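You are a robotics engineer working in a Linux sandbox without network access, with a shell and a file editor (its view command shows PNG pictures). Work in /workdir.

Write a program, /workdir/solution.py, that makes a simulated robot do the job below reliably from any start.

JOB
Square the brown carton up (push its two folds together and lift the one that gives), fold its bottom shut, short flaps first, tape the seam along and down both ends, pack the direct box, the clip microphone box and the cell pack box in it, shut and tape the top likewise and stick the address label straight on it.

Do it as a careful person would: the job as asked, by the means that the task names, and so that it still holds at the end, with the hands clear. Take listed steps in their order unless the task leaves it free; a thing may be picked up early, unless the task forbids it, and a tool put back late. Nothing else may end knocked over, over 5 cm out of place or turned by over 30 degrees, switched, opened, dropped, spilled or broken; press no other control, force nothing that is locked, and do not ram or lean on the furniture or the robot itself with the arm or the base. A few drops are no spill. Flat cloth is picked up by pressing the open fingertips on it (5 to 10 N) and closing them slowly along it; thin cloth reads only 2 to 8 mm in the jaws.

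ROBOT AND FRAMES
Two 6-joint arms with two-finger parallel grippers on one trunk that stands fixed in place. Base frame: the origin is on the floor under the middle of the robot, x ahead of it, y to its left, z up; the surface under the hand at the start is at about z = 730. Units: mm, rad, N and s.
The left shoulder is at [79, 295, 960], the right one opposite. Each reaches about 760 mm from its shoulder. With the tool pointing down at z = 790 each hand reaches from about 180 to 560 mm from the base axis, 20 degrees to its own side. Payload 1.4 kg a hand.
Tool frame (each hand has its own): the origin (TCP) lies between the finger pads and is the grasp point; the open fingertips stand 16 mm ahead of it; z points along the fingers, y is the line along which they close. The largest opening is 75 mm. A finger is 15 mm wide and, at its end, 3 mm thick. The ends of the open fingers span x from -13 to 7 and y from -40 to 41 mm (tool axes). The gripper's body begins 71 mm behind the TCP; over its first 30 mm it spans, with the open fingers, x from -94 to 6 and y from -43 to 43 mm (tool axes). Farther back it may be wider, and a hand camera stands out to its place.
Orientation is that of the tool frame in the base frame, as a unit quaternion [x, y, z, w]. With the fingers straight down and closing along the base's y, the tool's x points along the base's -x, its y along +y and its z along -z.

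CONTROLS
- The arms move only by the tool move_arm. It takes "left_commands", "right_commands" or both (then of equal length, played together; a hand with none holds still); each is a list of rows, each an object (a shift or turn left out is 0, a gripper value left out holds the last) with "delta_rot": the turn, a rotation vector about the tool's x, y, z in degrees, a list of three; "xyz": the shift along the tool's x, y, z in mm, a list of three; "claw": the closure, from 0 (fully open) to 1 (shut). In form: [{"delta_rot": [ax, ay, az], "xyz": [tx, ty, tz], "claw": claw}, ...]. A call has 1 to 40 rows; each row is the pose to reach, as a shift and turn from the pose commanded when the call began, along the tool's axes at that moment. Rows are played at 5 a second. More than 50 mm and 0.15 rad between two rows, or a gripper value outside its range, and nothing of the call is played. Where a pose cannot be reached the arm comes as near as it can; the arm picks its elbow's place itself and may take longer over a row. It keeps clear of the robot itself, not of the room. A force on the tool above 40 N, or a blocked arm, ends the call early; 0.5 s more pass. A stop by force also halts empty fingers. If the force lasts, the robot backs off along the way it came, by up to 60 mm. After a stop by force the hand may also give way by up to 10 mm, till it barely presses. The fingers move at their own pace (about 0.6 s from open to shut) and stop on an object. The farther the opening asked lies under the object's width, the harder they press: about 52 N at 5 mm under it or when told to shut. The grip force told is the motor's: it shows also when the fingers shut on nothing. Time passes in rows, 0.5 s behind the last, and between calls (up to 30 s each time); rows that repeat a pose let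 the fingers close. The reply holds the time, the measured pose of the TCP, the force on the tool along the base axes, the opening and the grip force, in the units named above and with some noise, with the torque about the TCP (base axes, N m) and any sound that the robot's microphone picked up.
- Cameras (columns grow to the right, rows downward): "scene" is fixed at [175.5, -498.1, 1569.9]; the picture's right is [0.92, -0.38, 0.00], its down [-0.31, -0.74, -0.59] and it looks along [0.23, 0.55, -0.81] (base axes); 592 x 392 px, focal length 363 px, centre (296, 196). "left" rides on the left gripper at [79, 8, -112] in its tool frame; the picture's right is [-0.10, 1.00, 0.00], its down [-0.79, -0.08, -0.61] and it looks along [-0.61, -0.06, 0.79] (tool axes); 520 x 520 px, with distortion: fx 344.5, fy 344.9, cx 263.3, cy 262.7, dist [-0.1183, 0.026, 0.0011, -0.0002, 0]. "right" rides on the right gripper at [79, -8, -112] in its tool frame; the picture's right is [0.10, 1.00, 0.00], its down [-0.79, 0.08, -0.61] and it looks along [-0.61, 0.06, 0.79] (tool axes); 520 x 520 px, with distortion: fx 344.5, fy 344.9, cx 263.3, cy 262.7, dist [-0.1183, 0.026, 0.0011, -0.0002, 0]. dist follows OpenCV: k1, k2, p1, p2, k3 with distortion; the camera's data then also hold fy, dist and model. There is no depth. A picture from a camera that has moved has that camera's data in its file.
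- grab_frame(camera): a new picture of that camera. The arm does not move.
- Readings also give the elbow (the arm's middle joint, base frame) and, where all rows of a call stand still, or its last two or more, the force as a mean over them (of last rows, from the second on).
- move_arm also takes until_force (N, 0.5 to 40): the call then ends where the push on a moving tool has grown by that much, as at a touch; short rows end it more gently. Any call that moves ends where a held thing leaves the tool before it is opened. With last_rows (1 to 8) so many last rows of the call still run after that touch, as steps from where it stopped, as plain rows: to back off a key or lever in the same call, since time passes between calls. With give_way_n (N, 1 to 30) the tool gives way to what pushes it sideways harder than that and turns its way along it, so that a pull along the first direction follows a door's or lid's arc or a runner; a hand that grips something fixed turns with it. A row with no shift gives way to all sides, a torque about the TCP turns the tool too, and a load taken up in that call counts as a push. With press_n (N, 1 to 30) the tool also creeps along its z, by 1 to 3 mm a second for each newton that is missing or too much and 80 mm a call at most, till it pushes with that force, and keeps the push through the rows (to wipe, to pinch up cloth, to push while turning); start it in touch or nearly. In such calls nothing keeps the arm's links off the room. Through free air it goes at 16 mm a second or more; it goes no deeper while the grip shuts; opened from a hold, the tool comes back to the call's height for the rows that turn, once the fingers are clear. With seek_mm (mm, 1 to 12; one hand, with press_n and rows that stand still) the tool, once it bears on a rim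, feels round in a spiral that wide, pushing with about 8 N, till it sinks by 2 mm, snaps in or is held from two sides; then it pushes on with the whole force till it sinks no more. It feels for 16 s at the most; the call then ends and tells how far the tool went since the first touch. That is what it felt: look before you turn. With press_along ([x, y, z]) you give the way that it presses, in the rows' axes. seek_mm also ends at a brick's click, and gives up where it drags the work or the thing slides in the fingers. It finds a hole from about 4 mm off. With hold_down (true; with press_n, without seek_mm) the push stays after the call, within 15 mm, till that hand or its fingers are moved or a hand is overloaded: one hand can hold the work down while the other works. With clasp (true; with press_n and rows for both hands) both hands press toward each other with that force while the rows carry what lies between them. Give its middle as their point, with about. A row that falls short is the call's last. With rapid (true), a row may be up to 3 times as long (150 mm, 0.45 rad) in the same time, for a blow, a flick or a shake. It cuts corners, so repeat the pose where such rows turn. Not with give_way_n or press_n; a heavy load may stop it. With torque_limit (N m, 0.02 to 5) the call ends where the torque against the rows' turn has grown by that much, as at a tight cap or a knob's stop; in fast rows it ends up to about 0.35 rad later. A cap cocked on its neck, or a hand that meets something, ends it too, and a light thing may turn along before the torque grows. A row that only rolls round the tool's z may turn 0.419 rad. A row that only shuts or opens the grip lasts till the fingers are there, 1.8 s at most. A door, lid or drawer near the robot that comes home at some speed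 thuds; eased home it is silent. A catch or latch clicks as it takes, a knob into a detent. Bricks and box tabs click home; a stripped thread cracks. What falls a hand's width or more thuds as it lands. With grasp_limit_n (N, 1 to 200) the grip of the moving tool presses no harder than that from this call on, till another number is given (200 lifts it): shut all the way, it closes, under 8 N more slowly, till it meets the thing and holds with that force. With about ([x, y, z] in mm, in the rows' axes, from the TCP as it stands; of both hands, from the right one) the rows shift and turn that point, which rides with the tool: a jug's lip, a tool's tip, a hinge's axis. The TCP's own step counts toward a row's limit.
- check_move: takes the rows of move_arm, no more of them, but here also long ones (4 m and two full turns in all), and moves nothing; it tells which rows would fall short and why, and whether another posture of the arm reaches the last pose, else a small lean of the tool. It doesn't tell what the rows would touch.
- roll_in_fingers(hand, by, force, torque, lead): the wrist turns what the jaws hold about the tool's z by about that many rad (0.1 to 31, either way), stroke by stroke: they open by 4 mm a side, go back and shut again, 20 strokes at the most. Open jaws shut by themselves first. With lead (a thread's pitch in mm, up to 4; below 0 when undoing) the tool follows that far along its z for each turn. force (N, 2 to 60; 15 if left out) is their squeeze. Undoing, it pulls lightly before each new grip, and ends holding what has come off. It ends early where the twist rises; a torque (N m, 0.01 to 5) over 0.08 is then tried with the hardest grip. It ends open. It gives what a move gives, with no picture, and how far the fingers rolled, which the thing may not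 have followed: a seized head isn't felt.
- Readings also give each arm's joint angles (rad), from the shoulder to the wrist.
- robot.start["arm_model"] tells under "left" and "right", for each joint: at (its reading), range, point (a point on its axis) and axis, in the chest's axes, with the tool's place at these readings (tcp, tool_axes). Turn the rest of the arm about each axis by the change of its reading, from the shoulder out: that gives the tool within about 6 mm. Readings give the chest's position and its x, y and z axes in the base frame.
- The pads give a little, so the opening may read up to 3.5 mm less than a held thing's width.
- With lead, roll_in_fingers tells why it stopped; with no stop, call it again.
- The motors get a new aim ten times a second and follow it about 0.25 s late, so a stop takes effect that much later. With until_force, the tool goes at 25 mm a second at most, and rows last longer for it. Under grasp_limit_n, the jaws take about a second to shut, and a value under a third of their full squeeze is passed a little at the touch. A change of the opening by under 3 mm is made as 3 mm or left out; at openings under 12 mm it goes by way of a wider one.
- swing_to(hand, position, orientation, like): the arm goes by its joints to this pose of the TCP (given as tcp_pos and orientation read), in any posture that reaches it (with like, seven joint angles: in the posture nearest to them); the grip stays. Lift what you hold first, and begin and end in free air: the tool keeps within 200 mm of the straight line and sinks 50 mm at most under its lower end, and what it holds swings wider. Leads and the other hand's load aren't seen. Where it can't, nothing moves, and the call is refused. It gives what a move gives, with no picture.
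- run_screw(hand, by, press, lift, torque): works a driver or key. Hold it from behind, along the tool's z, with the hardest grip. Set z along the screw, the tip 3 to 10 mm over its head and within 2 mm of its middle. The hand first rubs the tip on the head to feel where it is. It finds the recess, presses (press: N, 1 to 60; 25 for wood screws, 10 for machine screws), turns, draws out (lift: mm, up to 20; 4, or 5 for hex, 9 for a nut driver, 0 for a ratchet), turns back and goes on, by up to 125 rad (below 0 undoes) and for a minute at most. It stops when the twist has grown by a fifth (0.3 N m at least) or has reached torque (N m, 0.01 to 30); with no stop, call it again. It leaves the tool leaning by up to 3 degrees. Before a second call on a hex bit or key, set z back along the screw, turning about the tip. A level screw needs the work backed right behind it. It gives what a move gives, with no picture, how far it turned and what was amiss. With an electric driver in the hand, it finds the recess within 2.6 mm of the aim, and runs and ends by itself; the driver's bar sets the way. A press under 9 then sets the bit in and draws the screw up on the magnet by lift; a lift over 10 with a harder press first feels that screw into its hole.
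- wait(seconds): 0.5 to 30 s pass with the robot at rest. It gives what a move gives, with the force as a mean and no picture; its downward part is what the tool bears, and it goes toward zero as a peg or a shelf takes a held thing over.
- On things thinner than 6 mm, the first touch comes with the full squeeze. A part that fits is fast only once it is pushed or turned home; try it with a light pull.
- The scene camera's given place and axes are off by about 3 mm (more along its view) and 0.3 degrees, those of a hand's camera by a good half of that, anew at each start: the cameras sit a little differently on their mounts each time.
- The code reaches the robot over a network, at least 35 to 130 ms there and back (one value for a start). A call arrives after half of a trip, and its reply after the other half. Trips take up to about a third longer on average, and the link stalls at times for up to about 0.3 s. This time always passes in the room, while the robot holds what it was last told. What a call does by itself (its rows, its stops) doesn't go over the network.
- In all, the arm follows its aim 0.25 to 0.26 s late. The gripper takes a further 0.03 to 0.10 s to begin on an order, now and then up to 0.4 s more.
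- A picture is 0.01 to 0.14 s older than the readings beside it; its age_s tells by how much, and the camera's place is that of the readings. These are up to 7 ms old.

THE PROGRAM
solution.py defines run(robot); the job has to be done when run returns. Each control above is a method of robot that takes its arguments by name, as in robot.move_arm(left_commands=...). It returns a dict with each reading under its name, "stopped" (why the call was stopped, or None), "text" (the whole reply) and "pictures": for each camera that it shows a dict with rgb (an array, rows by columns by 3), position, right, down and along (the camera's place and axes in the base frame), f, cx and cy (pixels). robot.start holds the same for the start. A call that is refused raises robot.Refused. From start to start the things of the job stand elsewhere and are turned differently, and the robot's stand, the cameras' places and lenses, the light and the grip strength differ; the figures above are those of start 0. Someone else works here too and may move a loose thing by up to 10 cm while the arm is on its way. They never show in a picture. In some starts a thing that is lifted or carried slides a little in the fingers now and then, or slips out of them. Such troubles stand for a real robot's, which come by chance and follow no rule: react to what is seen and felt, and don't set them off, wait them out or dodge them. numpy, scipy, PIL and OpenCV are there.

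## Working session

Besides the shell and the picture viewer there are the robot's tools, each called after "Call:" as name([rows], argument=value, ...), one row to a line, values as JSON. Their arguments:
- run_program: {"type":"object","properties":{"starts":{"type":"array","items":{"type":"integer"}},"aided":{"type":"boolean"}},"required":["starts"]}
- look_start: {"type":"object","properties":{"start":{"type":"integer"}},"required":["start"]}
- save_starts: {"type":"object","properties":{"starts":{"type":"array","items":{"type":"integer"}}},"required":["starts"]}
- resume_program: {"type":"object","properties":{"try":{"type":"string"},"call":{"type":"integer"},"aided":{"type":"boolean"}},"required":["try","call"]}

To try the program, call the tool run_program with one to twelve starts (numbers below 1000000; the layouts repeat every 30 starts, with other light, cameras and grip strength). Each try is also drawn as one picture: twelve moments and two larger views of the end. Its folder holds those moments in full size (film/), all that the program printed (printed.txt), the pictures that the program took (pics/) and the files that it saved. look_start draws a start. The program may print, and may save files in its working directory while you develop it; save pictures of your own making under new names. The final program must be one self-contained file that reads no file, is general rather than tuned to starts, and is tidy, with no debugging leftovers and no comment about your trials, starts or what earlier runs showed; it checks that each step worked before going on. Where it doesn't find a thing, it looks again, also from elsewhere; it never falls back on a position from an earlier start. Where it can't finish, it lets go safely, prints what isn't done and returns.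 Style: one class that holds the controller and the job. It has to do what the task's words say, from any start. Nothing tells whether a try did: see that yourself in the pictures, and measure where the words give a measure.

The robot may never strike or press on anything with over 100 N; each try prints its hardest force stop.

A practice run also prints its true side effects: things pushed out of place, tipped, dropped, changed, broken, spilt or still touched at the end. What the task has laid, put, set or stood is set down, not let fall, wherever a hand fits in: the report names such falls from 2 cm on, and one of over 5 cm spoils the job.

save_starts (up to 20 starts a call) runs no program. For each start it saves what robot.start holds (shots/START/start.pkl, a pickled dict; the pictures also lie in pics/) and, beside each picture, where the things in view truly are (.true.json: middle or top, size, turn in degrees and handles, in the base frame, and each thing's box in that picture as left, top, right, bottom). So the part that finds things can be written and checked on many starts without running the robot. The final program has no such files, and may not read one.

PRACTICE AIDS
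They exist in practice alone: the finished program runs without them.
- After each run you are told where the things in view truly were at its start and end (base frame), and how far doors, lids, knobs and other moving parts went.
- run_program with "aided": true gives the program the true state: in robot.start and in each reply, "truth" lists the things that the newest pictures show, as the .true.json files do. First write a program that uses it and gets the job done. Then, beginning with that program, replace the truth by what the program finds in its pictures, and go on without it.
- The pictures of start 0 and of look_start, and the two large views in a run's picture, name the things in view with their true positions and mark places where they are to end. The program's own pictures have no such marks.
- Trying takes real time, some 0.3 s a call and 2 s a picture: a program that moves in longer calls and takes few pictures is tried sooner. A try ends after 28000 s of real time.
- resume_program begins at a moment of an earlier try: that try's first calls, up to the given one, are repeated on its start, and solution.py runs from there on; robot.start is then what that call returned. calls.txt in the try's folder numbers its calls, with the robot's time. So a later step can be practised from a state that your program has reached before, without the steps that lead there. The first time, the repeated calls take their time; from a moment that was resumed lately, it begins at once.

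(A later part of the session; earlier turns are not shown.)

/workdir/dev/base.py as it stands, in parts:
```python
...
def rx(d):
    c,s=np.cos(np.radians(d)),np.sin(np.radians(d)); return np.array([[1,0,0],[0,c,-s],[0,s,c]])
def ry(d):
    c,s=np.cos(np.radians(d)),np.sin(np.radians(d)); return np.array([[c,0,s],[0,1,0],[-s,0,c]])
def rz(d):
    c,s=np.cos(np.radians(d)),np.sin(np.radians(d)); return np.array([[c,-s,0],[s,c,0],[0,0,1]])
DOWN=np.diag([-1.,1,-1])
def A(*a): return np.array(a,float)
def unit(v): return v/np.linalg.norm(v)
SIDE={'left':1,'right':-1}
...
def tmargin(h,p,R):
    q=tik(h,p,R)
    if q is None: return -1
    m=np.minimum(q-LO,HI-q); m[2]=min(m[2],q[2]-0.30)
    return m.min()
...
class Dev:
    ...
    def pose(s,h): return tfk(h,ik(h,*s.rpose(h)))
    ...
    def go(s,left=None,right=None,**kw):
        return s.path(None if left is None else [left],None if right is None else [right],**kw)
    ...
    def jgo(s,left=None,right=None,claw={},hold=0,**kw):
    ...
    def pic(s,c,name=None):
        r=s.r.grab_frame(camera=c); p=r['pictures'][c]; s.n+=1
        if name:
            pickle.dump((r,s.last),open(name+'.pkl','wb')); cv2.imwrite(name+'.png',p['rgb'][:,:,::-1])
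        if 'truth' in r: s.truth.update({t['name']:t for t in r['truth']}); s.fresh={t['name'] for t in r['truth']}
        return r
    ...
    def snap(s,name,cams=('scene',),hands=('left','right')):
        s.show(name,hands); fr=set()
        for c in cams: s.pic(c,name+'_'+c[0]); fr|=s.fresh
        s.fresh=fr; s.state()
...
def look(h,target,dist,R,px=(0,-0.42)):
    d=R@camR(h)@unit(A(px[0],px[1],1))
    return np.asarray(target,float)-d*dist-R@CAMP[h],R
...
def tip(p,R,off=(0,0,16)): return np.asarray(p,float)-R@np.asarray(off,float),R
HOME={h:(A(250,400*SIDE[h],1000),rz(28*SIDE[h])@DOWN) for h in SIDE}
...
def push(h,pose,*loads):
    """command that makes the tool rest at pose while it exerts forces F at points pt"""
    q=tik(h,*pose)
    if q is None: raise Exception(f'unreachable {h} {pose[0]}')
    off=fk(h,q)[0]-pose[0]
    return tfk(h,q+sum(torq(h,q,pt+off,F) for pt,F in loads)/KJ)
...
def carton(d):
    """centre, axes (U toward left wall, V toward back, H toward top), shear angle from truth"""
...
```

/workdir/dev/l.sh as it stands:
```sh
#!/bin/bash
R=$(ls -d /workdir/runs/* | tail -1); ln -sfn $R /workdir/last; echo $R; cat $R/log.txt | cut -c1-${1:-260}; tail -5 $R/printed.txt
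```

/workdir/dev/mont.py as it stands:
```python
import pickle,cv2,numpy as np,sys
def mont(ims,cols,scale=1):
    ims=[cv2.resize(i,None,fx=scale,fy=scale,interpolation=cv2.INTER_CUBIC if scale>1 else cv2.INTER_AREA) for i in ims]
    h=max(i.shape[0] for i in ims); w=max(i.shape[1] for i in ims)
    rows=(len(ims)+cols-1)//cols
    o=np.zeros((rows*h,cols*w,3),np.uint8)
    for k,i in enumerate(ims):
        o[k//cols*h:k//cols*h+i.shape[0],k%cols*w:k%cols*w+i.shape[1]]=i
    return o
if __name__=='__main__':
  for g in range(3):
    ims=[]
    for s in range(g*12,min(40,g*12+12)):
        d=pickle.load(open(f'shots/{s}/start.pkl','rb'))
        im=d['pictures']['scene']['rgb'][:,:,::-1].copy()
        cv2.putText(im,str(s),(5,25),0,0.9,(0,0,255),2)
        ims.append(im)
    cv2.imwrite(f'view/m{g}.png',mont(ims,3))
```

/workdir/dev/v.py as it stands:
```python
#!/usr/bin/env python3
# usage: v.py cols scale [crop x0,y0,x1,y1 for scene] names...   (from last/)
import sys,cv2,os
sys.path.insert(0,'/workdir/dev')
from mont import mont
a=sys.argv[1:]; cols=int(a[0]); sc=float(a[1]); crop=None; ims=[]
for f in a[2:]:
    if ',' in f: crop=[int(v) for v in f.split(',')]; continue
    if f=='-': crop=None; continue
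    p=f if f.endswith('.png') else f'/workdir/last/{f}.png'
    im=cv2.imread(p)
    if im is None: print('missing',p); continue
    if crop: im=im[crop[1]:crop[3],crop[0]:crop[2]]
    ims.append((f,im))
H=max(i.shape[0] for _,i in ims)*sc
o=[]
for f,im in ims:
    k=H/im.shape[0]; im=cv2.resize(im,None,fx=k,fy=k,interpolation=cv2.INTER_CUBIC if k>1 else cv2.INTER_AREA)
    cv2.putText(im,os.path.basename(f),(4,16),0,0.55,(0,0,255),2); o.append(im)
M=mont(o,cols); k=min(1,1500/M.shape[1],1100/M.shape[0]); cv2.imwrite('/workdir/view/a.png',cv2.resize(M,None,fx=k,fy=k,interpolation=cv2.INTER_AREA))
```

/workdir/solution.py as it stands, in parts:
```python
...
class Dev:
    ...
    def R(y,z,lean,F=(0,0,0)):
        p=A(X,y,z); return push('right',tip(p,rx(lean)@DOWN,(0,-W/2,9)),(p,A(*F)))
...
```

View /workdir/view/a.png

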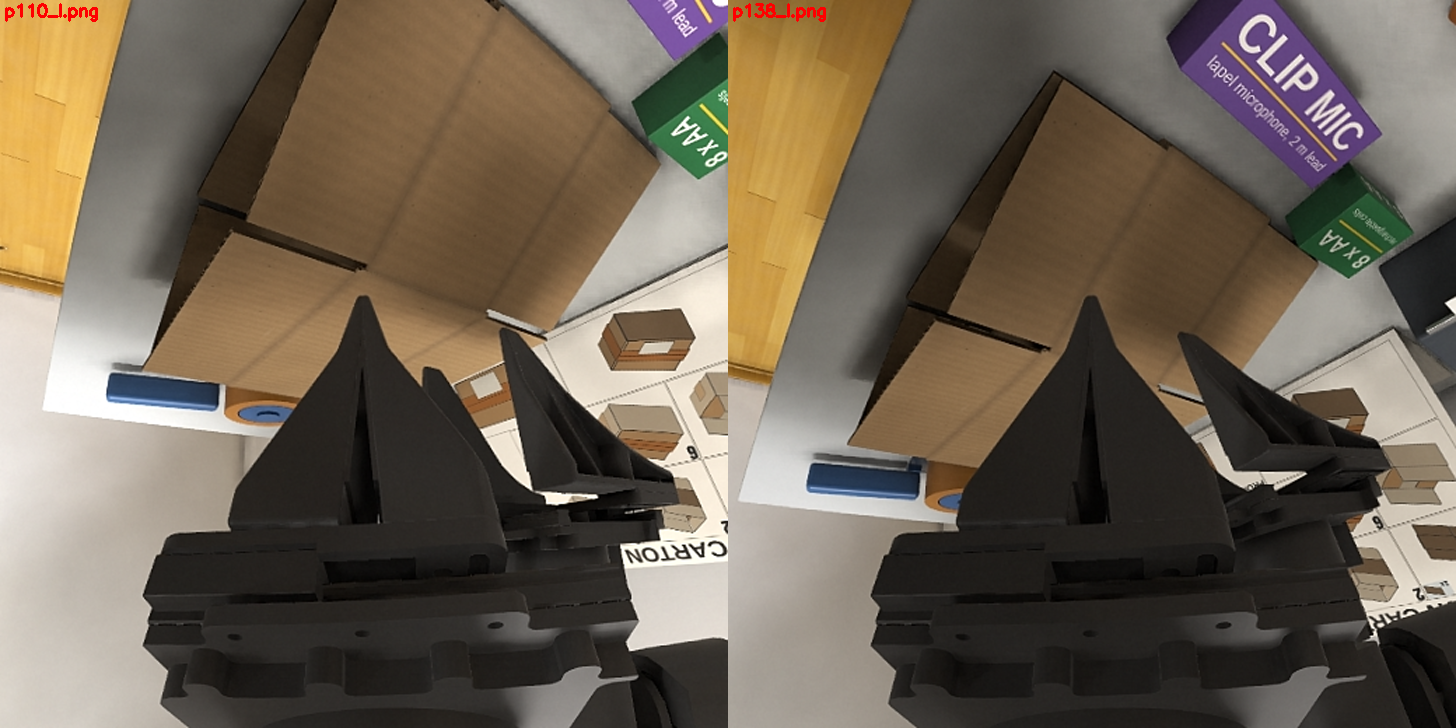

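```bash
cd /workdir; cat > dev/e10.py <<'EOF'

def run(robot):
    d=Dev(robot)
    d.snap('a'); c,R,a=carton(d); e=A(-np.cos(np.radians(a)),np.sin(np.radians(a)),0)
    lf=c+R@(A(100,0,-50)-70*e); rf=c+R@(A(-100,0,-50)+70*e); print(lf,rf)
    d.go(left=tip(A(438,35,800),rx(-30)@DOWN))
    d.go(right=(A(400,-330,930),DOWN))
    for k,(yaw,pit,dist) in enumerate([(0,15,190),(25,10,190)]):
        P=look('right',rf,dist,rz(yaw)@ry(-pit)@DOWN,(0,-.45)); print(P[0],tmargin('right',*P))
        d.jgo(right=P,hold=2); d.pic('right',f'r{k}')
    d.jgo(right=HOME['right'])
    for k,(yaw,pit,dist) in enumerate([(-5,20,200),(-35,20,200)]):
        P=look('left',lf,dist,rz(yaw)@ry(-pit)@DOWN,(0,-.45)); print(P[0],tmargin('left',*P))
        d.jgo(left=P,hold=2); d.pic('left',f'l{k}')
EOF
cat dev/base.py dev/e10.py > solution.py
```

```text
(no output)
```

Call:
resume_program(try="runs/013_start16", call=9, aided=true)

```text
start 16: the program ran to its end; ended at 31 s after 12 calls; force stops 0; side effects: none; picture: runs/025_start16/film.png
truly, at the start (base frame, mm): brown carton middle [438.0, -86.0, 732.0], turned -90.0 degrees; direct box middle [439.0, 210.0, 748.0], turned 133.0 degrees; brown carton inside top [393.0, -86.0, 803.0], turned -90.0 degrees; clip microphone box middle [405.0, 83.0, 746.0], turned -1.0 degrees; cell pack box middle [526.0, 56.0, 745.0], turned -176.0 degrees; address label middle [621.0, 104.0, 805.0], turned -90.0 degrees; brown carton front bottom flap middle [352.0, -86.0, 732.0], turned to 0.0 degrees (shut 90.0, open 0.0); brown carton left bottom flap middle [356.0, -56.0, 738.0], turned to 0.0 degrees (shut 90.0, open 0.0); brown carton back bottom flap middle [352.0, -226.0, 741.0], turned to 0.0 degrees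 (shut 90.0, open 0.0); brown carton left wall middle [438.0, -56.0, 738.0], turned to 2.0 degrees (shut 90.0, open 0.0); brown carton back wall middle [438.0, -226.0, 741.0], turned to 178.0 degrees (shut 90.0, open 0.0); brown carton left top flap middle [520.0, -56.0, 738.0], turned to 0.0 degrees (shut 90.0, open 0.0); brown carton front top flap middle [524.0, -86.0, 732.0], turned to 0.0 degrees (shut 90.0, open 0.0); brown carton back top flap middle [524.0, -226.0, 741.0], turned to 0.0 degrees (shut 90.0, open 0.0); blue tape gun middle [462.0, -472.0, 759.0], turned 10.0 degrees; label feeder middle [659.0, 104.0, 767.0], turned -90.0 degrees
truly, at the end (base frame, mm): brown carton middle [436.0, -82.0, 732.0], turned -90.0 degrees; direct box middle [439.0, 210.0, 748.0], turned 133.0 degrees; brown carton inside top [392.0, -82.0, 803.0], turned -90.0 degrees; clip microphone box middle [405.0, 83.0, 746.0], turned -1.0 degrees; cell pack box middle [526.0, 56.0, 745.0], turned -176.0 degrees; address label middle [621.0, 104.0, 805.0], turned -90.0 degrees; brown carton left bottom flap middle [353.0, -37.0, 777.0], turned to 0.0 degrees (shut 90.0, open 0.0); brown carton left wall middle [436.0, -37.0, 777.0], turned to 36.8 degrees (shut 90.0, open 0.0); brown carton front bottom flap middle [350.0, -82.0, 732.0], turned to 0.0 degrees (shut 90.0, open 0.0); brown carton left top flap middle [518.0, -37.0, 776.0], turned to 1.4 degrees (shut 90.0, open 0.0); brown carton front top flap middle [522.0, -82.0, 732.0], turned to 0.0 degrees (shut 90.0, open 0.0); brown carton back bottom flap middle [350.0, -194.0, 819.0], turned to 0.0 degrees (shut 90.0, open 0.0); brown carton back wall middle [437.0, -194.0, 819.0], turned to 143.2 degrees (shut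 90.0, open 0.0); brown carton back top flap middle [523.0, -194.0, 819.0], turned to 0.0 degrees (shut 90.0, open 0.0); brown carton right bottom flap middle [355.0, -240.0, 774.0], turned to 0.0 degrees (shut 90.0, open 0.0); brown carton right wall middle [437.0, -239.0, 774.0], turned to 36.8 degrees (shut 90.0, open 0.0)
truly, parts that move: brown carton front bottom flap turns from 90 (shut) to 0 (open) degrees: 0 at the start, 0 to 0 on the way, 0 at the end; brown carton left bottom flap turns from 90 (shut) to 0 (open) degrees: 0 at the start, 0 to 0 on the way, 0 at the end; brown carton back bottom flap turns from 90 (shut) to 0 (open) degrees: 0 at the start, 0 to 0 on the way, 0 at the end; brown carton left wall turns from 90 (shut) to 0 (open) degrees: 2 at the start, 2 to 93.3 on the way, 36.8 at the end; brown carton back wall turns from 90 (shut) to 0 (open) degrees: 178 at the start, 86.7 to 178 on the way, 143.2 at the end; brown carton left top flap turns from 90 (shut) to 0 (open) degrees: 0 at the start, 0 to 2.8 on the way, 1.4 at the end; brown carton front top flap turns from 90 (shut) to 0 (open) degrees: 0 at the start, 0 to 0 on the way, 0 at the end; brown carton back top flap turns from 90 (shut) to 0 (open) degrees: 0 at the start, 0 to 0 on the way, 0 at the end
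```

```bash
cd /workdir; dev/l.sh | cut -c1-200; dev/v.py 2 4.5 180,40,340,160 r0 r1 l0 l1
```

```text
/workdir/runs/025_start16
a n=0 t=18.8 | l p=[438  25 745] e=[0 0 0] er=0.0 F=[-0  1 -0] w=0.0 | r p=[ 438 -254  926] e=[0 0 0] er=0.0 F=[ 0  1 -0] w=0.0
    Bbf=0 Btf=0 Bw=142 Fbf=0 Ftf=0 lbf=0 ltf=1 lw=38 rbf=-0 C[ 437 -137  778.] U[0   1   0.01] H[ 1 -0  0.]
[387.49  18.44 735.57] [ 386.89 -292.17  819.68]
[ 401.49 -288.61  898.84] 0.8551200933514401
[ 404.82 -279.88  897.27] 0.7386797368319583
[389.32  14.94 824.04] 0.9909182898595917
[387.32  14.49 824.04] 1.0846731235772915
```

View /workdir/view/a.png

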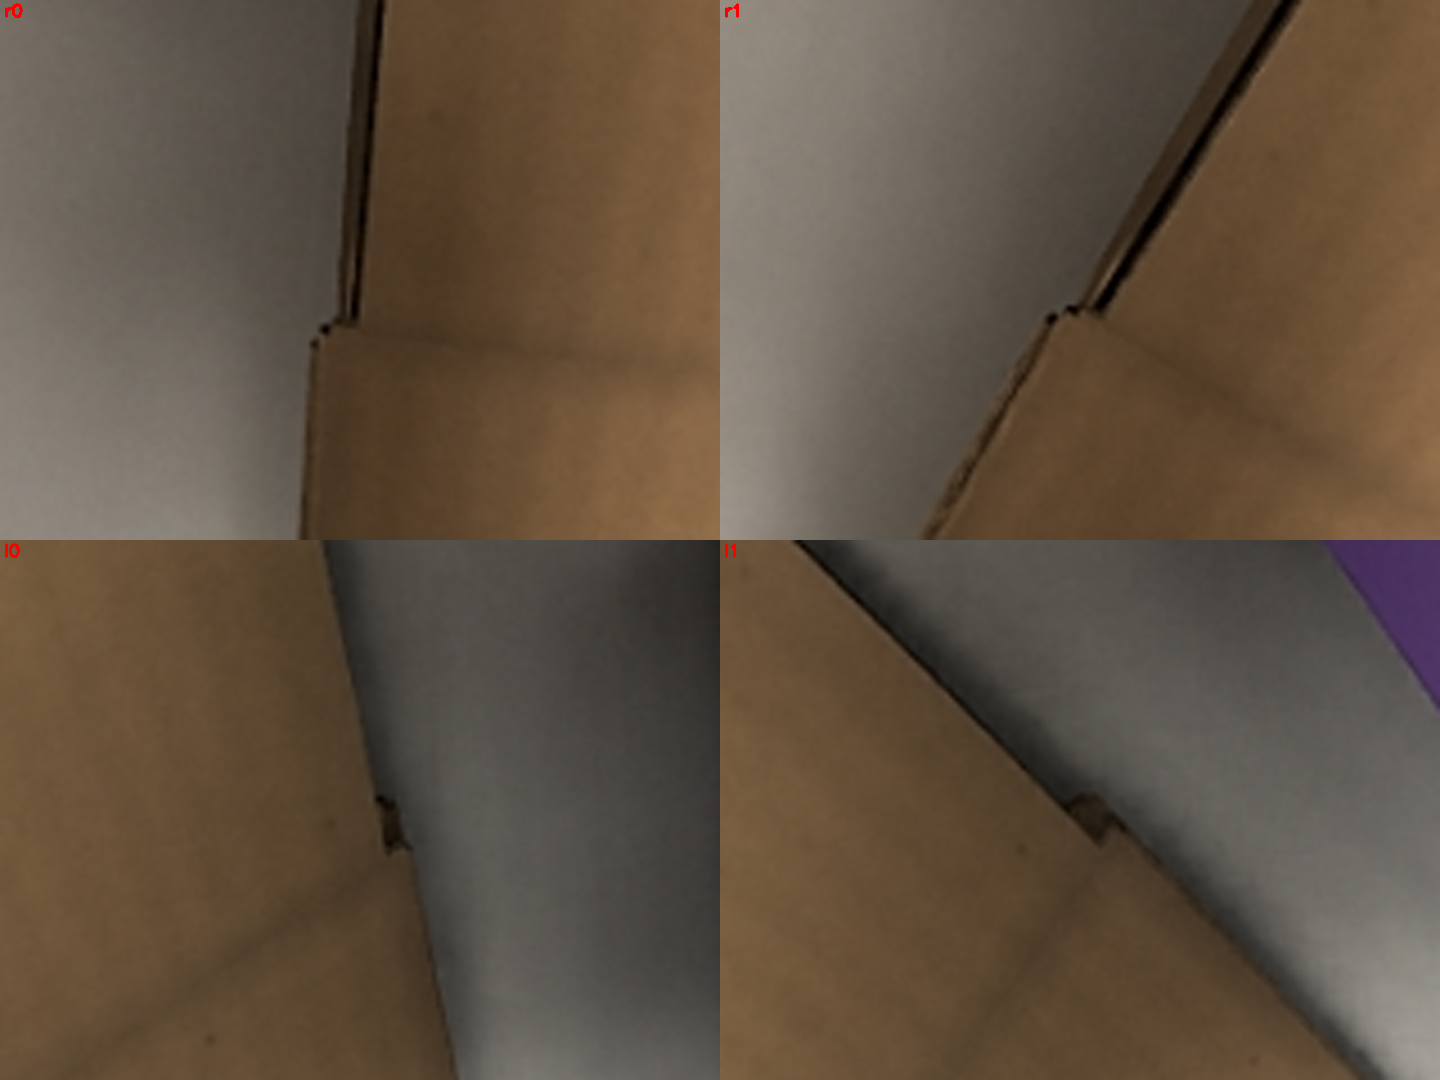

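```bash
cd /workdir; for r in 017 018 019 020 021; do echo == $r; sed -n '/^def run/,$p' runs/${r}_start16/solution.py | grep -E 'RL=|arc\(a,r\)' | cut -c1-170| head -3; grep -vE 'STOP|EXTRA' runs/${r}_start16/log.txt | sed -E 's/ +Bbf.* lw=/ lw=/; s/ H\[.*//; s/ n=[0-9]+ t=[0-9.]+//; s/ w=0.0//g; s/ e=\[[^]]*\]//g' | paste - - | tr -s ' ' | cut -c1-190 | head -9; done
```

```text
== 017
    RL=rx(-55)@DOWN; RR=rx(35)@DOWN
    def arc(a,r): return A(438,-186-r*np.cos(np.radians(a)),734+r*np.sin(np.radians(a)))
sq | l p=[438 19 745] er=0.9 F=[-2 6 5] | r p=[ 437 -331 744] er=1.8 F=[ 1 -6 1]	 
s0 | l p=[440 23 747] er=2.1 F=[-1 16 10] | r p=[ 438 -297 851] er=17.2 F=[ -2 -24 7]	 lw=2 C[ 440 -136 789.] U[ 0.02 0.95 -0.32]
== 018
    RL=rx(-20)@DOWN; RR=rx(15)@DOWN
    def arc(a,r): return A(438,-186-r*np.cos(np.radians(a)),733+r*np.sin(np.radians(a)))
sq | l p=[419 18 744] er=1.9 F=[-1 5 2] | r p=[ 439 -329 747] er=2.9 F=[ 2 -5 0]	 
s5 | l p=[419 18 744] er=2.0 F=[-1 6 1] | r p=[ 440 -329 757] er=3.0 F=[ 2 -4 -1]	 lw=2 C[ 439 -154 742.] U[-0.01 1 -0.03]
s10 | l p=[419 18 744] er=2.0 F=[-1 5 3] | r p=[ 440 -328 768] er=3.4 F=[ 0 -3 -1]	 lw=2 C[ 439 -153 747.] U[-0.02 1 -0.07]
s20 | l p=[419 18 744] er=2.0 F=[-1 4 3] | r p=[ 441 -325 789] er=3.6 F=[ 1 -4 -1]	 lw=2 C[ 439 -152 758.] U[-0.01 0.99 -0.13]
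s30 | l p=[419 19 744] er=2.0 F=[0 4 2] | r p=[ 441 -321 809] er=5.2 F=[-0 -7 -0]	 lw=2 C[ 439 -151 768.] U[-0.02 0.98 -0.19]
s45 | l p=[419 21 744] er=2.6 F=[-0 6 4] | r p=[ 442 -310 836] er=8.3 F=[ 2 -11 1]	 lw=2 C[ 440 -145 781.] U[-0.02 0.96 -0.26]
== 019
    RL=rx(-30)@DOWN; RR=rx(35)@DOWN
    def arc(a,r): return A(438,-186-r*np.cos(np.radians(a)),734+r*np.sin(np.radians(a)))
sq | l p=[419 20 744] er=1.6 F=[-2 6 4] | r p=[ 439 -333 746] er=2.6 F=[-0 -6 2]	 
s10 | l p=[419 20 744] er=1.7 F=[-1 5 4] | r p=[ 441 -333 764] er=3.5 F=[ 2 -5 -0]	 lw=2 C[ 439 -154 746.] U[-0.01 1 -0.06]
s20 | l p=[419 20 744] er=1.8 F=[-1 7 6] | r p=[ 443 -330 783] er=4.8 F=[ 1 -7 0]	 lw=2 C[ 440 -153 756.] U[-0.02 0.99 -0.12]
s30 | l p=[419 21 744] er=1.9 F=[-0 7 6] | r p=[ 443 -326 802] er=5.4 F=[ 1 -9 0]	 lw=2 C[ 440 -151 765.] U[-0.02 0.98 -0.18]
s40 | l p=[419 21 744] er=2.0 F=[0 8 6] | r p=[ 446 -320 819] er=7.8 F=[ 2 -12 2]	 lw=2 C[ 442 -149 773.] U[-0.03 0.98 -0.22]
s50 | l p=[419 24 743] er=2.9 F=[-0 8 5] | r p=[ 447 -310 833] er=9.8 F=[ 1 -16 3]	 lw=2 C[ 441 -143 781.] U[-0.04 0.96 -0.27]
s60 | l p=[419 25 742] er=3.1 F=[-0 9 7] | r p=[ 450 -304 843] er=13.4 F=[ 1 -18 5]	 lw=2 C[ 443 -140 786.] U[-0.05 0.95 -0.3 ]
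s70 | l p=[418 26 742] er=3.4 F=[ 0 11 9] | r p=[ 454 -297 849] er=17.8 F=[ 3 -24 8]	 lw=2 C[ 445 -137 789.] U[-0.07 0.95 -0.31]
== 020
    RL=rx(15)@DOWN; RR=rx(5)@DOWN
    def arc(a,r): return A(438,-186-r*np.cos(np.radians(a)),733+r*np.sin(np.radians(a)))
== 021
    RL=rx(15)@ry(-22)@DOWN; RR=rx(5)@DOWN
    def arc(a,r): return A(438,-186-r*np.cos(np.radians(a)),733+r*np.sin(np.radians(a)))
sq | l p=[428 14 745] er=2.3 F=[-2 5 0] | r p=[ 439 -326 749] er=1.8 F=[-0 -3 -1]	 
s5 | l p=[427 15 745] er=2.4 F=[-1 5 -0] | r p=[ 440 -325 760] er=1.9 F=[ 2 -3 -0]	 lw=2 C[ 438 -152 742.] U[-0.01 1 -0.04]
s10 | l p=[427 15 745] er=2.6 F=[-1 5 0] | r p=[ 439 -324 771] er=2.1 F=[ 0 -3 -1]	 lw=2 C[ 438 -151 748.] U[-0.01 1 -0.07]
s20 | l p=[426 16 746] er=2.9 F=[-1 4 0] | r p=[ 439 -320 792] er=2.5 F=[ 0 -4 -1]	 lw=2 C[ 438 -149 759.] U[-0.01 0.99 -0.14]
s30 | l p=[425 19 746] er=3.6 F=[-1 4 -0] | r p=[ 440 -312 814] er=3.3 F=[ 0 -4 0]	 lw=2 C[ 437 -144 769.] U[-0.02 0.98 -0.2 ]
s40 | l p=[425 21 747] er=4.3 F=[-0 5 1] | r p=[ 440 -304 833] er=4.2 F=[ 1 -5 0]	 lw=2 C[ 437 -138 778.] U[-0.02 0.97 -0.25]
s50 | l p=[424 26 747] er=5.4 F=[1 6 1] | r p=[ 439 -292 850] er=5.7 F=[-3 -7 2]	 lw=2 C[ 435 -130 787.] U[-0.01 0.95 -0.31]
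s60 | l p=[423 31 748] er=6.8 F=[0 6 2] | r p=[ 437 -280 863] er=7.6 F=[-0 -9 2]	 lw=2 C[ 434 -122 793.] U[-0.01 0.94 -0.34]
```

```bash
cd /workdir; cat > dev/e11.py <<'EOF'

def trial(d,name,ll,lr,zl,zr,lift,Fs=(5,8,11,14,18,22)):
    d.pic('scene'); c,Q,a=carton(d); U=unit(Q[:,0]*A(1,1,0)); Y=rz(np.degrees(np.arctan2(-U[0],U[1]))); c=A(c[0],c[1],0)
    def L(dy,dz=0,F=0,Fz=0):
        p=c+U*(174+dy)+A(0,0,zl+dz); return push('left',tip(p,Y@rx(-ll)@DOWN,(0,-3,16)),(p,-U*F-A(0,0,Fz)))
    def R(dy,dz=0,F=0):
        p=c-U*(174+dy)+A(0,0,zr+dz); back=0 if lr>20 else 8
        return push('right',tip(p,Y@rx(lr)@DOWN,(0,3+back*.2,16-back)),(p,U*F))
    d.jgo(left=L(8,70),right=R(12,70),claw={'right':1,'left':1})
    d.go(left=L(6,15),right=R(12,15)); d.go(left=L(4,0,0,1),right=R(10),step=6)
    d.go(left=L(-6,0,4,2),right=R(-3,0,4),step=4,hold=1)
    o=name
    for F in Fs:
        d.go(left=L(-6,0,F,2),right=R(-3-lift**2/690,lift,F),step=5,hold=1); d.pic('scene'); c2,Q2,a=carton(d)
        p,T=d.pose('right'); e=Q2.T@(p+T@A(0,3,16)-c2); p,T=d.pose('left'); f=Q2.T@(p+T@A(0,-3,16)-c2)
        o+=f" | F{-d.F('right')@U:.0f} t{np.degrees(np.arcsin(-Q2[2,0])):.0f} a{a:.0f} r{e[1]:.0f} l{f[1]:.0f}"
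        if a>4 or (lift>8 and -Q2[2,0]*345<lift*.3): break
    print(o)
    d.go(left=L(-6,0,2,1),right=R(0,lift*.3,1),step=8); d.go(left=L(6,3),right=R(12,1),step=8); d.go(left=L(8,70),right=R(12,90))
    d.pic('scene'); c,Q,a=carton(d)
    if a>2.5:
        p=A(c[0],c[1]-40,0); d.jgo(right=tip(p+A(0,0,850),DOWN)); d.go(right=tip(p+A(0,-5,738),DOWN),step=8,hold=2); d.go(right=tip(p+A(0,0,830),DOWN)); d.pic('scene'); print('   flat',a,carton(d)[2])
def run(robot):
    d=Dev(robot)
    d.jgo(left=tip(A(438,35,850),rx(-30)@DOWN),right=tip(A(438,-345,850),DOWN),claw={'right':1,'left':1})
    trial(d,'A',30,-5,732.5,740,15)
    trial(d,'B',20,-15,731.5,739,15)
    trial(d,'C',30,35,732.5,741,15)
    trial(d,'D',30,35,732.5,738,15)
    trial(d,'E',30,-5,732.5,740,50)
    trial(d,'F',30,35,732.5,741,50)
EOF
cat dev/base.py dev/e11.py > solution.py
```

```text
(no output)
```

Call:
run_program(starts=[16], aided=true)

```text
start 16: the program ran to its end; ended at 93 s after 97 calls; force stops 0; side effects: none; picture: runs/026_start16/film.png
truly, at the start (base frame, mm): brown carton middle [438.0, -86.0, 732.0], turned -90.0 degrees; direct box middle [439.0, 210.0, 748.0], turned 133.0 degrees; brown carton inside top [393.0, -86.0, 803.0], turned -90.0 degrees; clip microphone box middle [405.0, 83.0, 746.0], turned -1.0 degrees; cell pack box middle [526.0, 56.0, 745.0], turned -176.0 degrees; address label middle [621.0, 104.0, 805.0], turned -90.0 degrees; brown carton front bottom flap middle [352.0, -86.0, 732.0], turned to 0.0 degrees (shut 90.0, open 0.0); brown carton left bottom flap middle [356.0, -56.0, 738.0], turned to 0.0 degrees (shut 90.0, open 0.0); brown carton back bottom flap middle [352.0, -226.0, 741.0], turned to 0.0 degrees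 (shut 90.0, open 0.0); brown carton left wall middle [438.0, -56.0, 738.0], turned to 2.0 degrees (shut 90.0, open 0.0); brown carton back wall middle [438.0, -226.0, 741.0], turned to 178.0 degrees (shut 90.0, open 0.0); brown carton left top flap middle [520.0, -56.0, 738.0], turned to 0.0 degrees (shut 90.0, open 0.0); brown carton front top flap middle [524.0, -86.0, 732.0], turned to 0.0 degrees (shut 90.0, open 0.0); brown carton back top flap middle [524.0, -226.0, 741.0], turned to 0.0 degrees (shut 90.0, open 0.0); blue tape gun middle [462.0, -472.0, 759.0], turned 10.0 degrees; label feeder middle [659.0, 104.0, 767.0], turned -90.0 degrees
truly, at the end (base frame, mm): brown carton middle [437.0, -107.0, 732.0], turned -90.0 degrees; direct box middle [439.0, 210.0, 748.0], turned 133.0 degrees; brown carton inside top [393.0, -107.0, 803.0], turned -90.0 degrees; clip microphone box middle [405.0, 83.0, 746.0], turned -1.0 degrees; cell pack box middle [526.0, 56.0, 745.0], turned -176.0 degrees; address label middle [621.0, 104.0, 805.0], turned -90.0 degrees; brown carton left wall middle [437.0, -77.0, 738.0], turned to 2.0 degrees (shut 90.0, open 0.0); blue tape gun middle [462.0, -474.0, 759.0], turned 9.0 degrees; brown carton right wall middle [436.0, -278.0, 734.0], turned to 2.0 degrees (shut 90.0, open 0.0); brown carton left bottom flap middle [355.0, -77.0, 738.0], turned to 0.0 degrees (shut 90.0, open 0.0); brown carton left top flap middle [520.0, -78.0, 738.0], turned to 0.1 degrees (shut 90.0, open 0.0); brown carton back wall middle [437.0, -247.0, 741.0], turned to 178.0 degrees (shut 90.0, open 0.0); brown carton right top flap middle [519.0, -278.0, 734.0], turned to -0.0 degrees (shut 90.0, open 0.0); brown carton right bottom flap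 middle [354.0, -277.0, 734.0], turned to -0.1 degrees (shut 90.0, open 0.0); brown carton front bottom flap middle [351.0, -107.0, 732.0], turned to 0.0 degrees (shut 90.0, open 0.0); brown carton front top flap middle [524.0, -108.0, 732.0], turned to 0.0 degrees (shut 90.0, open 0.0)
truly, parts that move: brown carton front bottom flap turns from 90 (shut) to 0 (open) degrees: 0 at the start, 0 to 0 on the way, 0 at the end; brown carton left bottom flap turns from 90 (shut) to 0 (open) degrees: 0 at the start, 0 to 0 on the way, 0 at the end; brown carton back bottom flap turns from 90 (shut) to 0 (open) degrees: 0 at the start, 0 to 0.1 on the way, 0.1 at the end; brown carton left wall turns from 90 (shut) to 0 (open) degrees: 2 at the start, 2 to 2.2 on the way, 2 at the end; brown carton back wall turns from 90 (shut) to 0 (open) degrees: 178 at the start, 177.8 to 178 on the way, 178 at the end; brown carton left top flap turns from 90 (shut) to 0 (open) degrees: 0 at the start, 0 to 0.1 on the way, 0.1 at the end; brown carton front top flap turns from 90 (shut) to 0 (open) degrees: 0 at the start, 0 to 0 on the way, 0 at the end; brown carton back top flap turns from 90 (shut) to 0 (open) degrees: 0 at the start, 0 to 0.1 on the way, 0.1 at the end
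```

```bash
cd /workdir; dev/l.sh | cut -c1-200
```

```text
/workdir/runs/026_start16
A | F3 t3 a2 r-5 l-4 | F7 t3 a2 r-7 l-3 | F9 t3 a2 r-6 l-3 | F12 t3 a2 r-6 l-3 | F14 t3 a2 r-5 l-2 | F19 t3 a2 r-5 l-1
B | F4 t3 a2 r-7 l-3 | F6 t3 a2 r-7 l-3 | F10 t3 a2 r-7 l-3 | F13 t3 a2 r-7 l-2 | F17 t3 a2 r-7 l-2 | F20 t3 a2 r-8 l-1
C | F0 t1 a2 r24 l1
D | F0 t-0 a2 r23 l-3
E | F4 t9 a2 r-6 l-3 | F6 t9 a2 r-5 l-4 | F9 t9 a2 r-6 l-3 | F10 t9 a2 r-6 l-2 | F15 t9 a2 r-5 l-2 | F18 t9 a2 r-5 l-3
F | F-1 t1 a2 r59 l1
```

```bash
cd /workdir; sed -n 20,27p runs/007_start16/calls.txt; cat > dev/e12.py <<'EOF'

def run(robot):
    d=Dev(robot)
    RR=rx(35)@DOWN; zr=739.6
    def P(a): return tip(A(438,-186-130*np.cos(np.radians(a)),zr+130*np.sin(np.radians(a))),RR)
    d.cmd['right']=P(35)
    d.snap('a35',('scene','left','right'))
    for a in np.arange(36.5,51,1.5):
        d.go(right=P(a),step=6,hold=1); d.snap(f'a{a:.0f}',('scene','left','right')); print('     ',d.truth['brown carton left wall']['now'])
        if carton(d)[2]>12: break
EOF
cat dev/base.py dev/e12.py > solution.py
```

```text
20 30.0 s move_arm
21 30.0 s grab_frame
22 31.8 s move_arm
23 31.8 s grab_frame
24 34.0 s move_arm
25 34.0 s grab_frame
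26 36.2 s move_arm
27 36.2 s grab_frame
```

Call:
resume_program(try="runs/007_start16", call=24, aided=true)

```text
start 16: the program ran to its end; ended at 44 s after 35 calls; force stops 0; side effects: post is still touched; post right is still touched; post back is still touched; post left is still touched; picture: runs/027_start16/film.png
truly, at the start (base frame, mm): brown carton middle [438.0, -86.0, 732.0], turned -90.0 degrees; direct box middle [439.0, 210.0, 748.0], turned 133.0 degrees; brown carton inside top [393.0, -86.0, 803.0], turned -90.0 degrees; clip microphone box middle [405.0, 83.0, 746.0], turned -1.0 degrees; cell pack box middle [526.0, 56.0, 745.0], turned -176.0 degrees; address label middle [621.0, 104.0, 805.0], turned -90.0 degrees; brown carton front bottom flap middle [352.0, -86.0, 732.0], turned to 0.0 degrees (shut 90.0, open 0.0); brown carton left bottom flap middle [356.0, -56.0, 738.0], turned to 0.0 degrees (shut 90.0, open 0.0); brown carton back bottom flap middle [352.0, -226.0, 741.0], turned to 0.0 degrees (shut 90.0, open 0.0); brown carton left wall middle [438.0, -56.0, 738.0], turned to 2.0 degrees (shut 90.0, open 0.0); brown carton back wall middle [438.0, -226.0, 741.0], turned to 178.0 degrees (shut 90.0, open 0.0); brown carton left top flap middle [520.0, -56.0, 738.0], turned to 0.0 degrees (shut 90.0, open 0.0); brown carton front top flap middle [524.0, -86.0, 732.0], turned to 0.0 degrees (shut 90.0, open 0.0); brown carton back top flap middle [524.0, -226.0, 741.0], turned to 0.0 degrees (shut 90.0, open 0.0); blue tape gun middle [462.0, -472.0, 759.0], turned 10.0 degrees; label feeder middle [659.0, 104.0, 767.0], turned -90.0 degrees
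truly, at the end (base frame, mm): brown carton middle [439.0, -74.0, 749.0], turned -89.0 degrees; direct box middle [439.0, 210.0, 748.0], turned 133.0 degrees; brown carton inside top [394.0, -63.0, 820.0], turned -89.0 degrees; clip microphone box middle [405.0, 83.0, 746.0], turned -1.0 degrees; cell pack box middle [526.0, 56.0, 745.0], turned -176.0 degrees; address label middle [621.0, 104.0, 805.0], turned -90.0 degrees; brown carton left wall middle [438.0, -39.0, 764.0], turned to 13.9 degrees (shut 90.0, open 0.0); brown carton right wall middle [440.0, -238.0, 794.0], turned to 13.9 degrees (shut 90.0, open 0.0); brown carton left top flap middle [521.0, -38.0, 764.0], turned to 0.0 degrees (shut 90.0, open 0.0); brown carton back wall middle [440.0, -202.0, 809.0], turned to 166.1 degrees (shut 90.0, open 0.0); brown carton left bottom flap middle [356.0, -40.0, 764.0], turned to 0.0 degrees (shut 90.0, open 0.0); brown carton right top flap middle [523.0, -237.0, 794.0], turned to -0.0 degrees (shut 90.0, open 0.0); brown carton right bottom flap middle [358.0, -238.0, 794.0], turned to -0.0 degrees (shut 90.0, open 0.0); brown carton front top flap middle [525.0, -74.0, 749.0], turned to -0.0 degrees (shut 90.0, open 0.0); brown carton front bottom flap middle [352.0, -75.0, 749.0], turned to -0.0 degrees (shut 90.0, open 0.0); brown carton back top flap middle [526.0, -201.0, 809.0], turned to 0.0 degrees (shut 90.0, open 0.0)
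truly, parts that move: brown carton front bottom flap turns from 90 (shut) to 0 (open) degrees: 0 at the start, 0 to 0 on the way, -0 at the end; brown carton left bottom flap turns from 90 (shut) to 0 (open) degrees: 0 at the start, 0 to 0 on the way, 0 at the end; brown carton back bottom flap turns from 90 (shut) to 0 (open) degrees: 0 at the start, 0 to 0 on the way, 0 at the end; brown carton left wall turns from 90 (shut) to 0 (open) degrees: 2 at the start, 2 to 13.9 on the way, 13.9 at the end; brown carton back wall turns from 90 (shut) to 0 (open) degrees: 178 at the start, 166.1 to 178 on the way, 166.1 at the end; brown carton left top flap turns from 90 (shut) to 0 (open) degrees: 0 at the start, 0 to 0 on the way, 0 at the end; brown carton front top flap turns from 90 (shut) to 0 (open) degrees: 0 at the start, 0 to 0 on the way, -0 at the end; brown carton back top flap turns from 90 (shut) to 0 (open) degrees: 0 at the start, 0 to 0 on the way, 0 at the end
```

```bash
cd /workdir; dev/l.sh | sed -E 's/ +Bbf.* lw=/ lw=/; s/ H\[.*//; s/ n=[0-9]+ t=[0-9.]+//; s/ w=0.0//g' | tail -n +2 | paste - - - | tr -s ' ' | cut -c1-220; dev/v.py 2 4.5 180,150,340,270 a35_r a35_l
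```

```text
a35 | l p=[438 26 744] e=[0 0 0] er=0.0 F=[-0 4 4] | r p=[ 442 -319 818] e=[ 4 -18 -10] er=5.3 F=[ 0 -9 1]	 lw=2 rbf=-0 rw=2 C[ 440 -146 769.] U[-0.01 0.98 -0.19]	a36 | l p=[438 27 744] e=[-0 0 0] er=0.1 F=[-0 4 4] | r p
 lw=2 rbf=-0 rw=2 C[ 440 -145 771.] U[-0.01 0.98 -0.2 ]	 2.0	a38 | l p=[438 29 742] e=[ 0 2 -1] er=1.0 F=[0 4 4] | r p=[ 441 -315 822] e=[ 3 -17 -10] er=5.5 F=[ 2 -9 1]
 lw=2 rbf=-0 rw=2 C[ 439 -142 772.] U[-0.01 0.98 -0.21]	 2.1	a40 | l p=[438 29 742] e=[ 0 2 -1] er=0.9 F=[0 4 3] | r p=[ 441 -313 825] e=[ 3 -18 -11] er=5.8 F=[ 1 -9 1]
 lw=2 rbf=-0 rw=2 C[ 440 -142 773.] U[-0.01 0.98 -0.21]	 2.1	a41 | l p=[438 29 742] e=[ 0 3 -1] er=0.9 F=[0 5 4] | r p=[ 442 -313 827] e=[ 4 -19 -11] er=6.1 F=[ 1 -10 1]
 lw=3 rbf=-0 rw=3 C[ 440 -141 774.] U[-0.01 0.98 -0.22]	 2.8	a42 | l p=[438 29 742] e=[ 0 3 -1] er=0.9 F=[0 5 3] | r p=[ 442 -311 830] e=[ 4 -20 -10] er=6.4 F=[ 3 -12 2]
 lw=4 rbf=-0 rw=4 C[ 440 -141 776.] U[-0.01 0.98 -0.22]	 3.7	a44 | l p=[438 29 742] e=[-0 3 -1] er=0.9 F=[0 5 3] | r p=[ 441 -310 832] e=[ 3 -21 -11] er=6.7 F=[ 2 -11 2]
 lw=7 rbf=-0 rw=7 C[ 440 -140 777.] U[-0.01 0.98 -0.21]	 6.6	a46 | l p=[438 29 743] e=[ 0 3 -1] er=0.9 F=[-1 5 3] | r p=[ 442 -308 834] e=[ 4 -22 -12] er=6.9 F=[ -0 -11 1]
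 lw=11 rbf=-0 rw=11 C[ 440 -139 778.] U[-0.01 0.98 -0.18]	 10.8	a47 | l p=[438 30 743] e=[ 0 3 -1] er=0.9 F=[1 5 2] | r p=[ 441 -306 837] e=[ 3 -23 -11] er=6.8 F=[ -2 -10 3]
 lw=14 rbf=-0 rtf=-0 rw=14 C[ 439 -138 779.] U[-0.01 0.99 -0.16]	 13.9	
```

View /workdir/view/a.png

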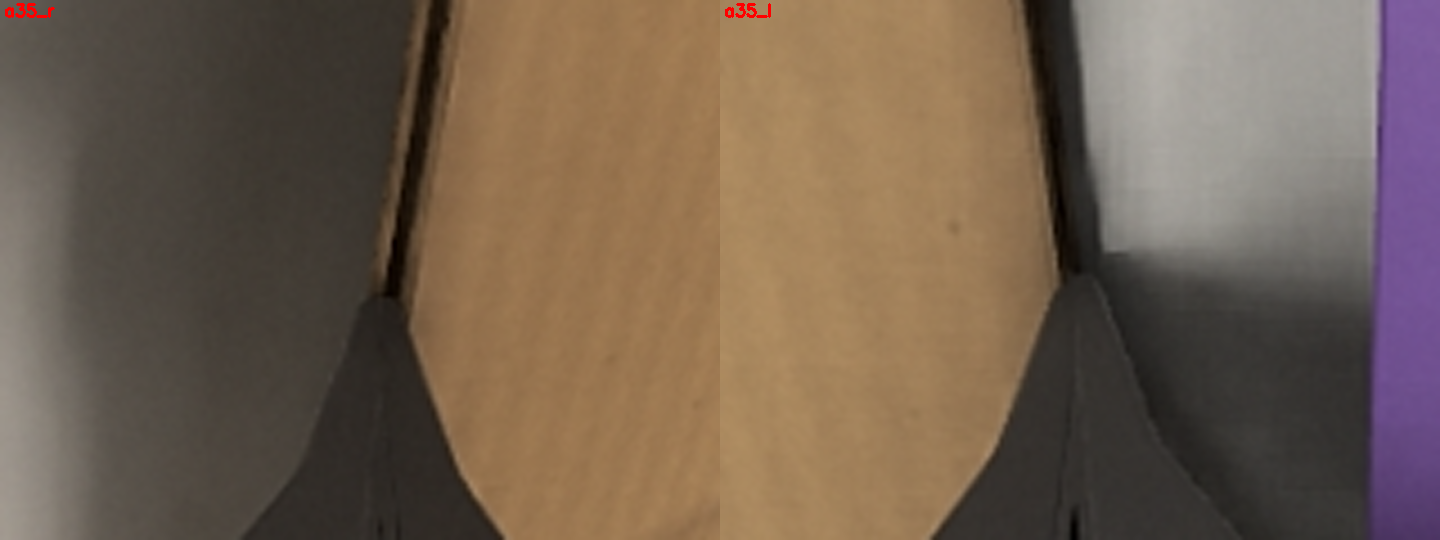

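```bash
cd /workdir
cat > dev/e11.py <<'EOF'
EDGE={'left':A(0,-3,16),'right':A(0,3,16)}
def edge(d,h): p,T=d.pose(h); return p+T@EDGE[h]
def trial(d,name,ll,lr,zl,zr,lift=12,Fs=(3,6,10,14,18,22)):
    d.pic('scene'); c,Q,a=carton(d); U=unit(Q[:,0]*A(1,1,0)); Y=rz(np.degrees(np.arctan2(-U[0],U[1]))); c=A(c[0],c[1],0)
    T={'left':Y@rx(-ll)@DOWN,'right':Y@rx(lr)@DOWN}; Z={'left':zl,'right':zr}; off={h:A(0,0,0) for h in SIDE}
    def P(h,dy,z): return tip(c+SIDE[h]*U*(174+dy)+A(0,0,730+z)+off[h],T[h],EDGE[h])
    def both(dy,z,**k): d.go(**{h:P(h,dy,z[h] if isinstance(z,dict) else z) for h in SIDE},**k)
    d.jgo(left=P('left',10,70),right=P('right',10,70),claw={'right':1,'left':1})
    both(8,18); both(8,0,step=4,hold=1)
    z0={h:edge(d,h)[2]-6*abs(d.pose(h)[1][2,1])+.5 for h in SIDE}; o=name+f" z0 {z0['left']:.1f} {z0['right']:.1f}"
    for h in SIDE: off[h][2]=z0[h]-730
    both(6,{h:Z[h]+4 for h in SIDE},step=5); both(2,Z,step=3,hold=1)
    for h in SIDE: off[h][2]+=z0[h]+Z[h]-edge(d,h)[2]
    for dy in np.arange(-2,-14,-1.5):
        both(dy,Z,step=2,hold=1)
        lag=sum((edge(d,h)-c)@U*SIDE[h]-174-dy for h in SIDE)
        if lag>3.5: break
    o+=f" dy{dy} h {edge(d,'left')[2]-z0['left']:.1f} {edge(d,'right')[2]-z0['right']:.1f}"
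    E={h:edge(d,h) for h in SIDE}
    def Pf(h,F,up): p=E[h]-SIDE[h]*U*(.35*F+up**2/690)+A(0,0,up); return push(h,tip(p,T[h],EDGE[h]),(p,-SIDE[h]*U*F))
    for F in Fs:
        d.go(left=Pf('left',F,0),right=Pf('right',F,lift*min(1,max(0,F-3)/7)),step=4,hold=1); d.pic('scene'); c2,Q2,a=carton(d)
        e=Q2.T@(edge(d,'right')-A(0,0,z0['right']-730)-c2); f=Q2.T@(edge(d,'left')-A(0,0,z0['left']-730)-c2)
        o+=f" | F{-d.F('right')@U:.0f} a{a:.1f} r{e[1]-2.4:.0f} l{f[1]+2.4:.0f}"
        if a>4 or (F>5 and -d.F('right')@U<1.5): break
    print(o)
    d.go(left=Pf('left',1,0),right=Pf('right',1,3),step=8); both(10,10,step=8); both(12,80)
    d.pic('scene'); c,Q,a=carton(d)
    if a>2.2:
        p=A(c[0],c[1]-40,0); d.jgo(right=tip(p+A(0,0,850),DOWN)); d.go(right=tip(p+A(0,-5,738),DOWN),step=8,hold=2); d.go(right=tip(p+A(0,0,830),DOWN)); d.pic('scene'); print('   flat',a,carton(d)[2])
def run(robot):
    d=Dev(robot)
    d.jgo(left=tip(A(438,35,850),rx(-30)@DOWN),right=tip(A(438,-345,850),DOWN),claw={'right':1,'left':1})
    for zl,zr in((4,12),(4,6),(6,9),(4,10.5),(4,7.5),(4,9)):
        trial(d,f'{zl} {zr}',35,40,zl,zr)
EOF
cat dev/base.py dev/e11.py > solution.py
```

```text
(no output)
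```

Call:
run_program(starts=[16], aided=true)

```text
start 16: the program ran to its end; ended at 134 s after 135 calls; force stops 0; side effects: none; picture: runs/028_start16/film.png
truly, at the start (base frame, mm): brown carton middle [438.0, -86.0, 732.0], turned -90.0 degrees; direct box middle [439.0, 210.0, 748.0], turned 133.0 degrees; brown carton inside top [393.0, -86.0, 803.0], turned -90.0 degrees; clip microphone box middle [405.0, 83.0, 746.0], turned -1.0 degrees; cell pack box middle [526.0, 56.0, 745.0], turned -176.0 degrees; address label middle [621.0, 104.0, 805.0], turned -90.0 degrees; brown carton front bottom flap middle [352.0, -86.0, 732.0], turned to 0.0 degrees (shut 90.0, open 0.0); brown carton left bottom flap middle [356.0, -56.0, 738.0], turned to 0.0 degrees (shut 90.0, open 0.0); brown carton back bottom flap middle [352.0, -226.0, 741.0], turned to 0.0 degrees (shut 90.0, open 0.0); brown carton left wall middle [438.0, -56.0, 738.0], turned to 2.0 degrees (shut 90.0, open 0.0); brown carton back wall middle [438.0, -226.0, 741.0], turned to 178.0 degrees (shut 90.0, open 0.0); brown carton left top flap middle [520.0, -56.0, 738.0], turned to 0.0 degrees (shut 90.0, open 0.0); brown carton front top flap middle [524.0, -86.0, 732.0], turned to 0.0 degrees (shut 90.0, open 0.0); brown carton back top flap middle [524.0, -226.0, 741.0], turned to 0.0 degrees (shut 90.0, open 0.0); blue tape gun middle [462.0, -472.0, 759.0], turned 10.0 degrees; label feeder middle [659.0, 104.0, 767.0], turned -90.0 degrees
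truly, at the end (base frame, mm): brown carton middle [441.0, -172.0, 732.0], turned -93.0 degrees; direct box middle [439.0, 210.0, 748.0], turned 133.0 degrees; brown carton inside top [396.0, -170.0, 803.0], turned -93.0 degrees; clip microphone box middle [405.0, 83.0, 746.0], turned -1.0 degrees; cell pack box middle [526.0, 56.0, 745.0], turned -176.0 degrees; address label middle [621.0, 104.0, 805.0], turned -90.0 degrees; blue tape gun middle [457.0, -476.0, 759.0], turned 0.0 degrees; brown carton right wall middle [432.0, -342.0, 734.0], turned to 2.0 degrees (shut 90.0, open 0.0); brown carton left wall middle [442.0, -142.0, 738.0], turned to 2.0 degrees (shut 90.0, open 0.0); brown carton back wall middle [433.0, -312.0, 741.0], turned to 178.0 degrees (shut 90.0, open 0.0); brown carton right bottom flap middle [349.0, -338.0, 734.0], turned to 0.0 degrees (shut 90.0, open 0.0); brown carton left bottom flap middle [360.0, -138.0, 738.0], turned to 0.0 degrees (shut 90.0, open 0.0); brown carton left top flap middle [525.0, -147.0, 738.0], turned to 0.0 degrees (shut 90.0, open 0.0); brown carton back top flap middle [519.0, -317.0, 741.0], turned to 0.0 degrees (shut 90.0, open 0.0); brown carton back bottom flap middle [347.0, -307.0, 741.0], turned to 0.0 degrees (shut 90.0, open 0.0); brown carton front bottom flap middle [355.0, -168.0, 732.0], turned to 0.0 degrees (shut 90.0, open 0.0)
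truly, parts that move: brown carton front bottom flap turns from 90 (shut) to 0 (open) degrees: 0 at the start, 0 to 0 on the way, 0 at the end; brown carton left bottom flap turns from 90 (shut) to 0 (open) degrees: 0 at the start, 0 to 0 on the way, 0 at the end; brown carton back bottom flap turns from 90 (shut) to 0 (open) degrees: 0 at the start, 0 to 0 on the way, 0 at the end; brown carton left wall turns from 90 (shut) to 0 (open) degrees: 2 at the start, 2 to 2 on the way, 2 at the end; brown carton back wall turns from 90 (shut) to 0 (open) degrees: 178 at the start, 178 to 178 on the way, 178 at the end; brown carton left top flap turns from 90 (shut) to 0 (open) degrees: 0 at the start, 0 to 0 on the way, 0 at the end; brown carton front top flap turns from 90 (shut) to 0 (open) degrees: 0 at the start, 0 to 0 on the way, 0 at the end; brown carton back top flap turns from 90 (shut) to 0 (open) degrees: 0 at the start, 0 to 0 on the way, 0 at the end
```

```bash
cd /workdir; dev/l.sh | cut -c1-220
```

```text
/workdir/runs/028_start16
4 12 z0 732.1 740.0 dy-12.5 h 4.3 8.0 | F-0 a2.0 r1 l4 | F1 a2.0 r10 l9
4 6 z0 729.4 740.6 dy-12.5 h 4.4 5.9 | F0 a2.0 r-2 l5 | F1 a2.0 r7 l9
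6 9 z0 727.4 744.4 dy-12.5 h 6.4 7.6 | F2 a2.0 r-1 l7 | F-0 a2.0 r10 l11
4 10.5 z0 727.1 746.6 dy-12.5 h 3.1 9.0 | F0 a2.0 r2 l3 | F2 a2.0 r12 l3 | F-1 a2.0 r25 l15
4 7.5 z0 727.2 753.9 dy-12.5 h 4.5 6.1 | F-0 a2.0 r-2 l3 | F-1 a2.0 r12 l2
4 9 z0 727.6 760.1 dy-12.5 h 5.2 7.6 | F1 a2.0 r2 l3 | F-1 a2.0 r13 l2
```

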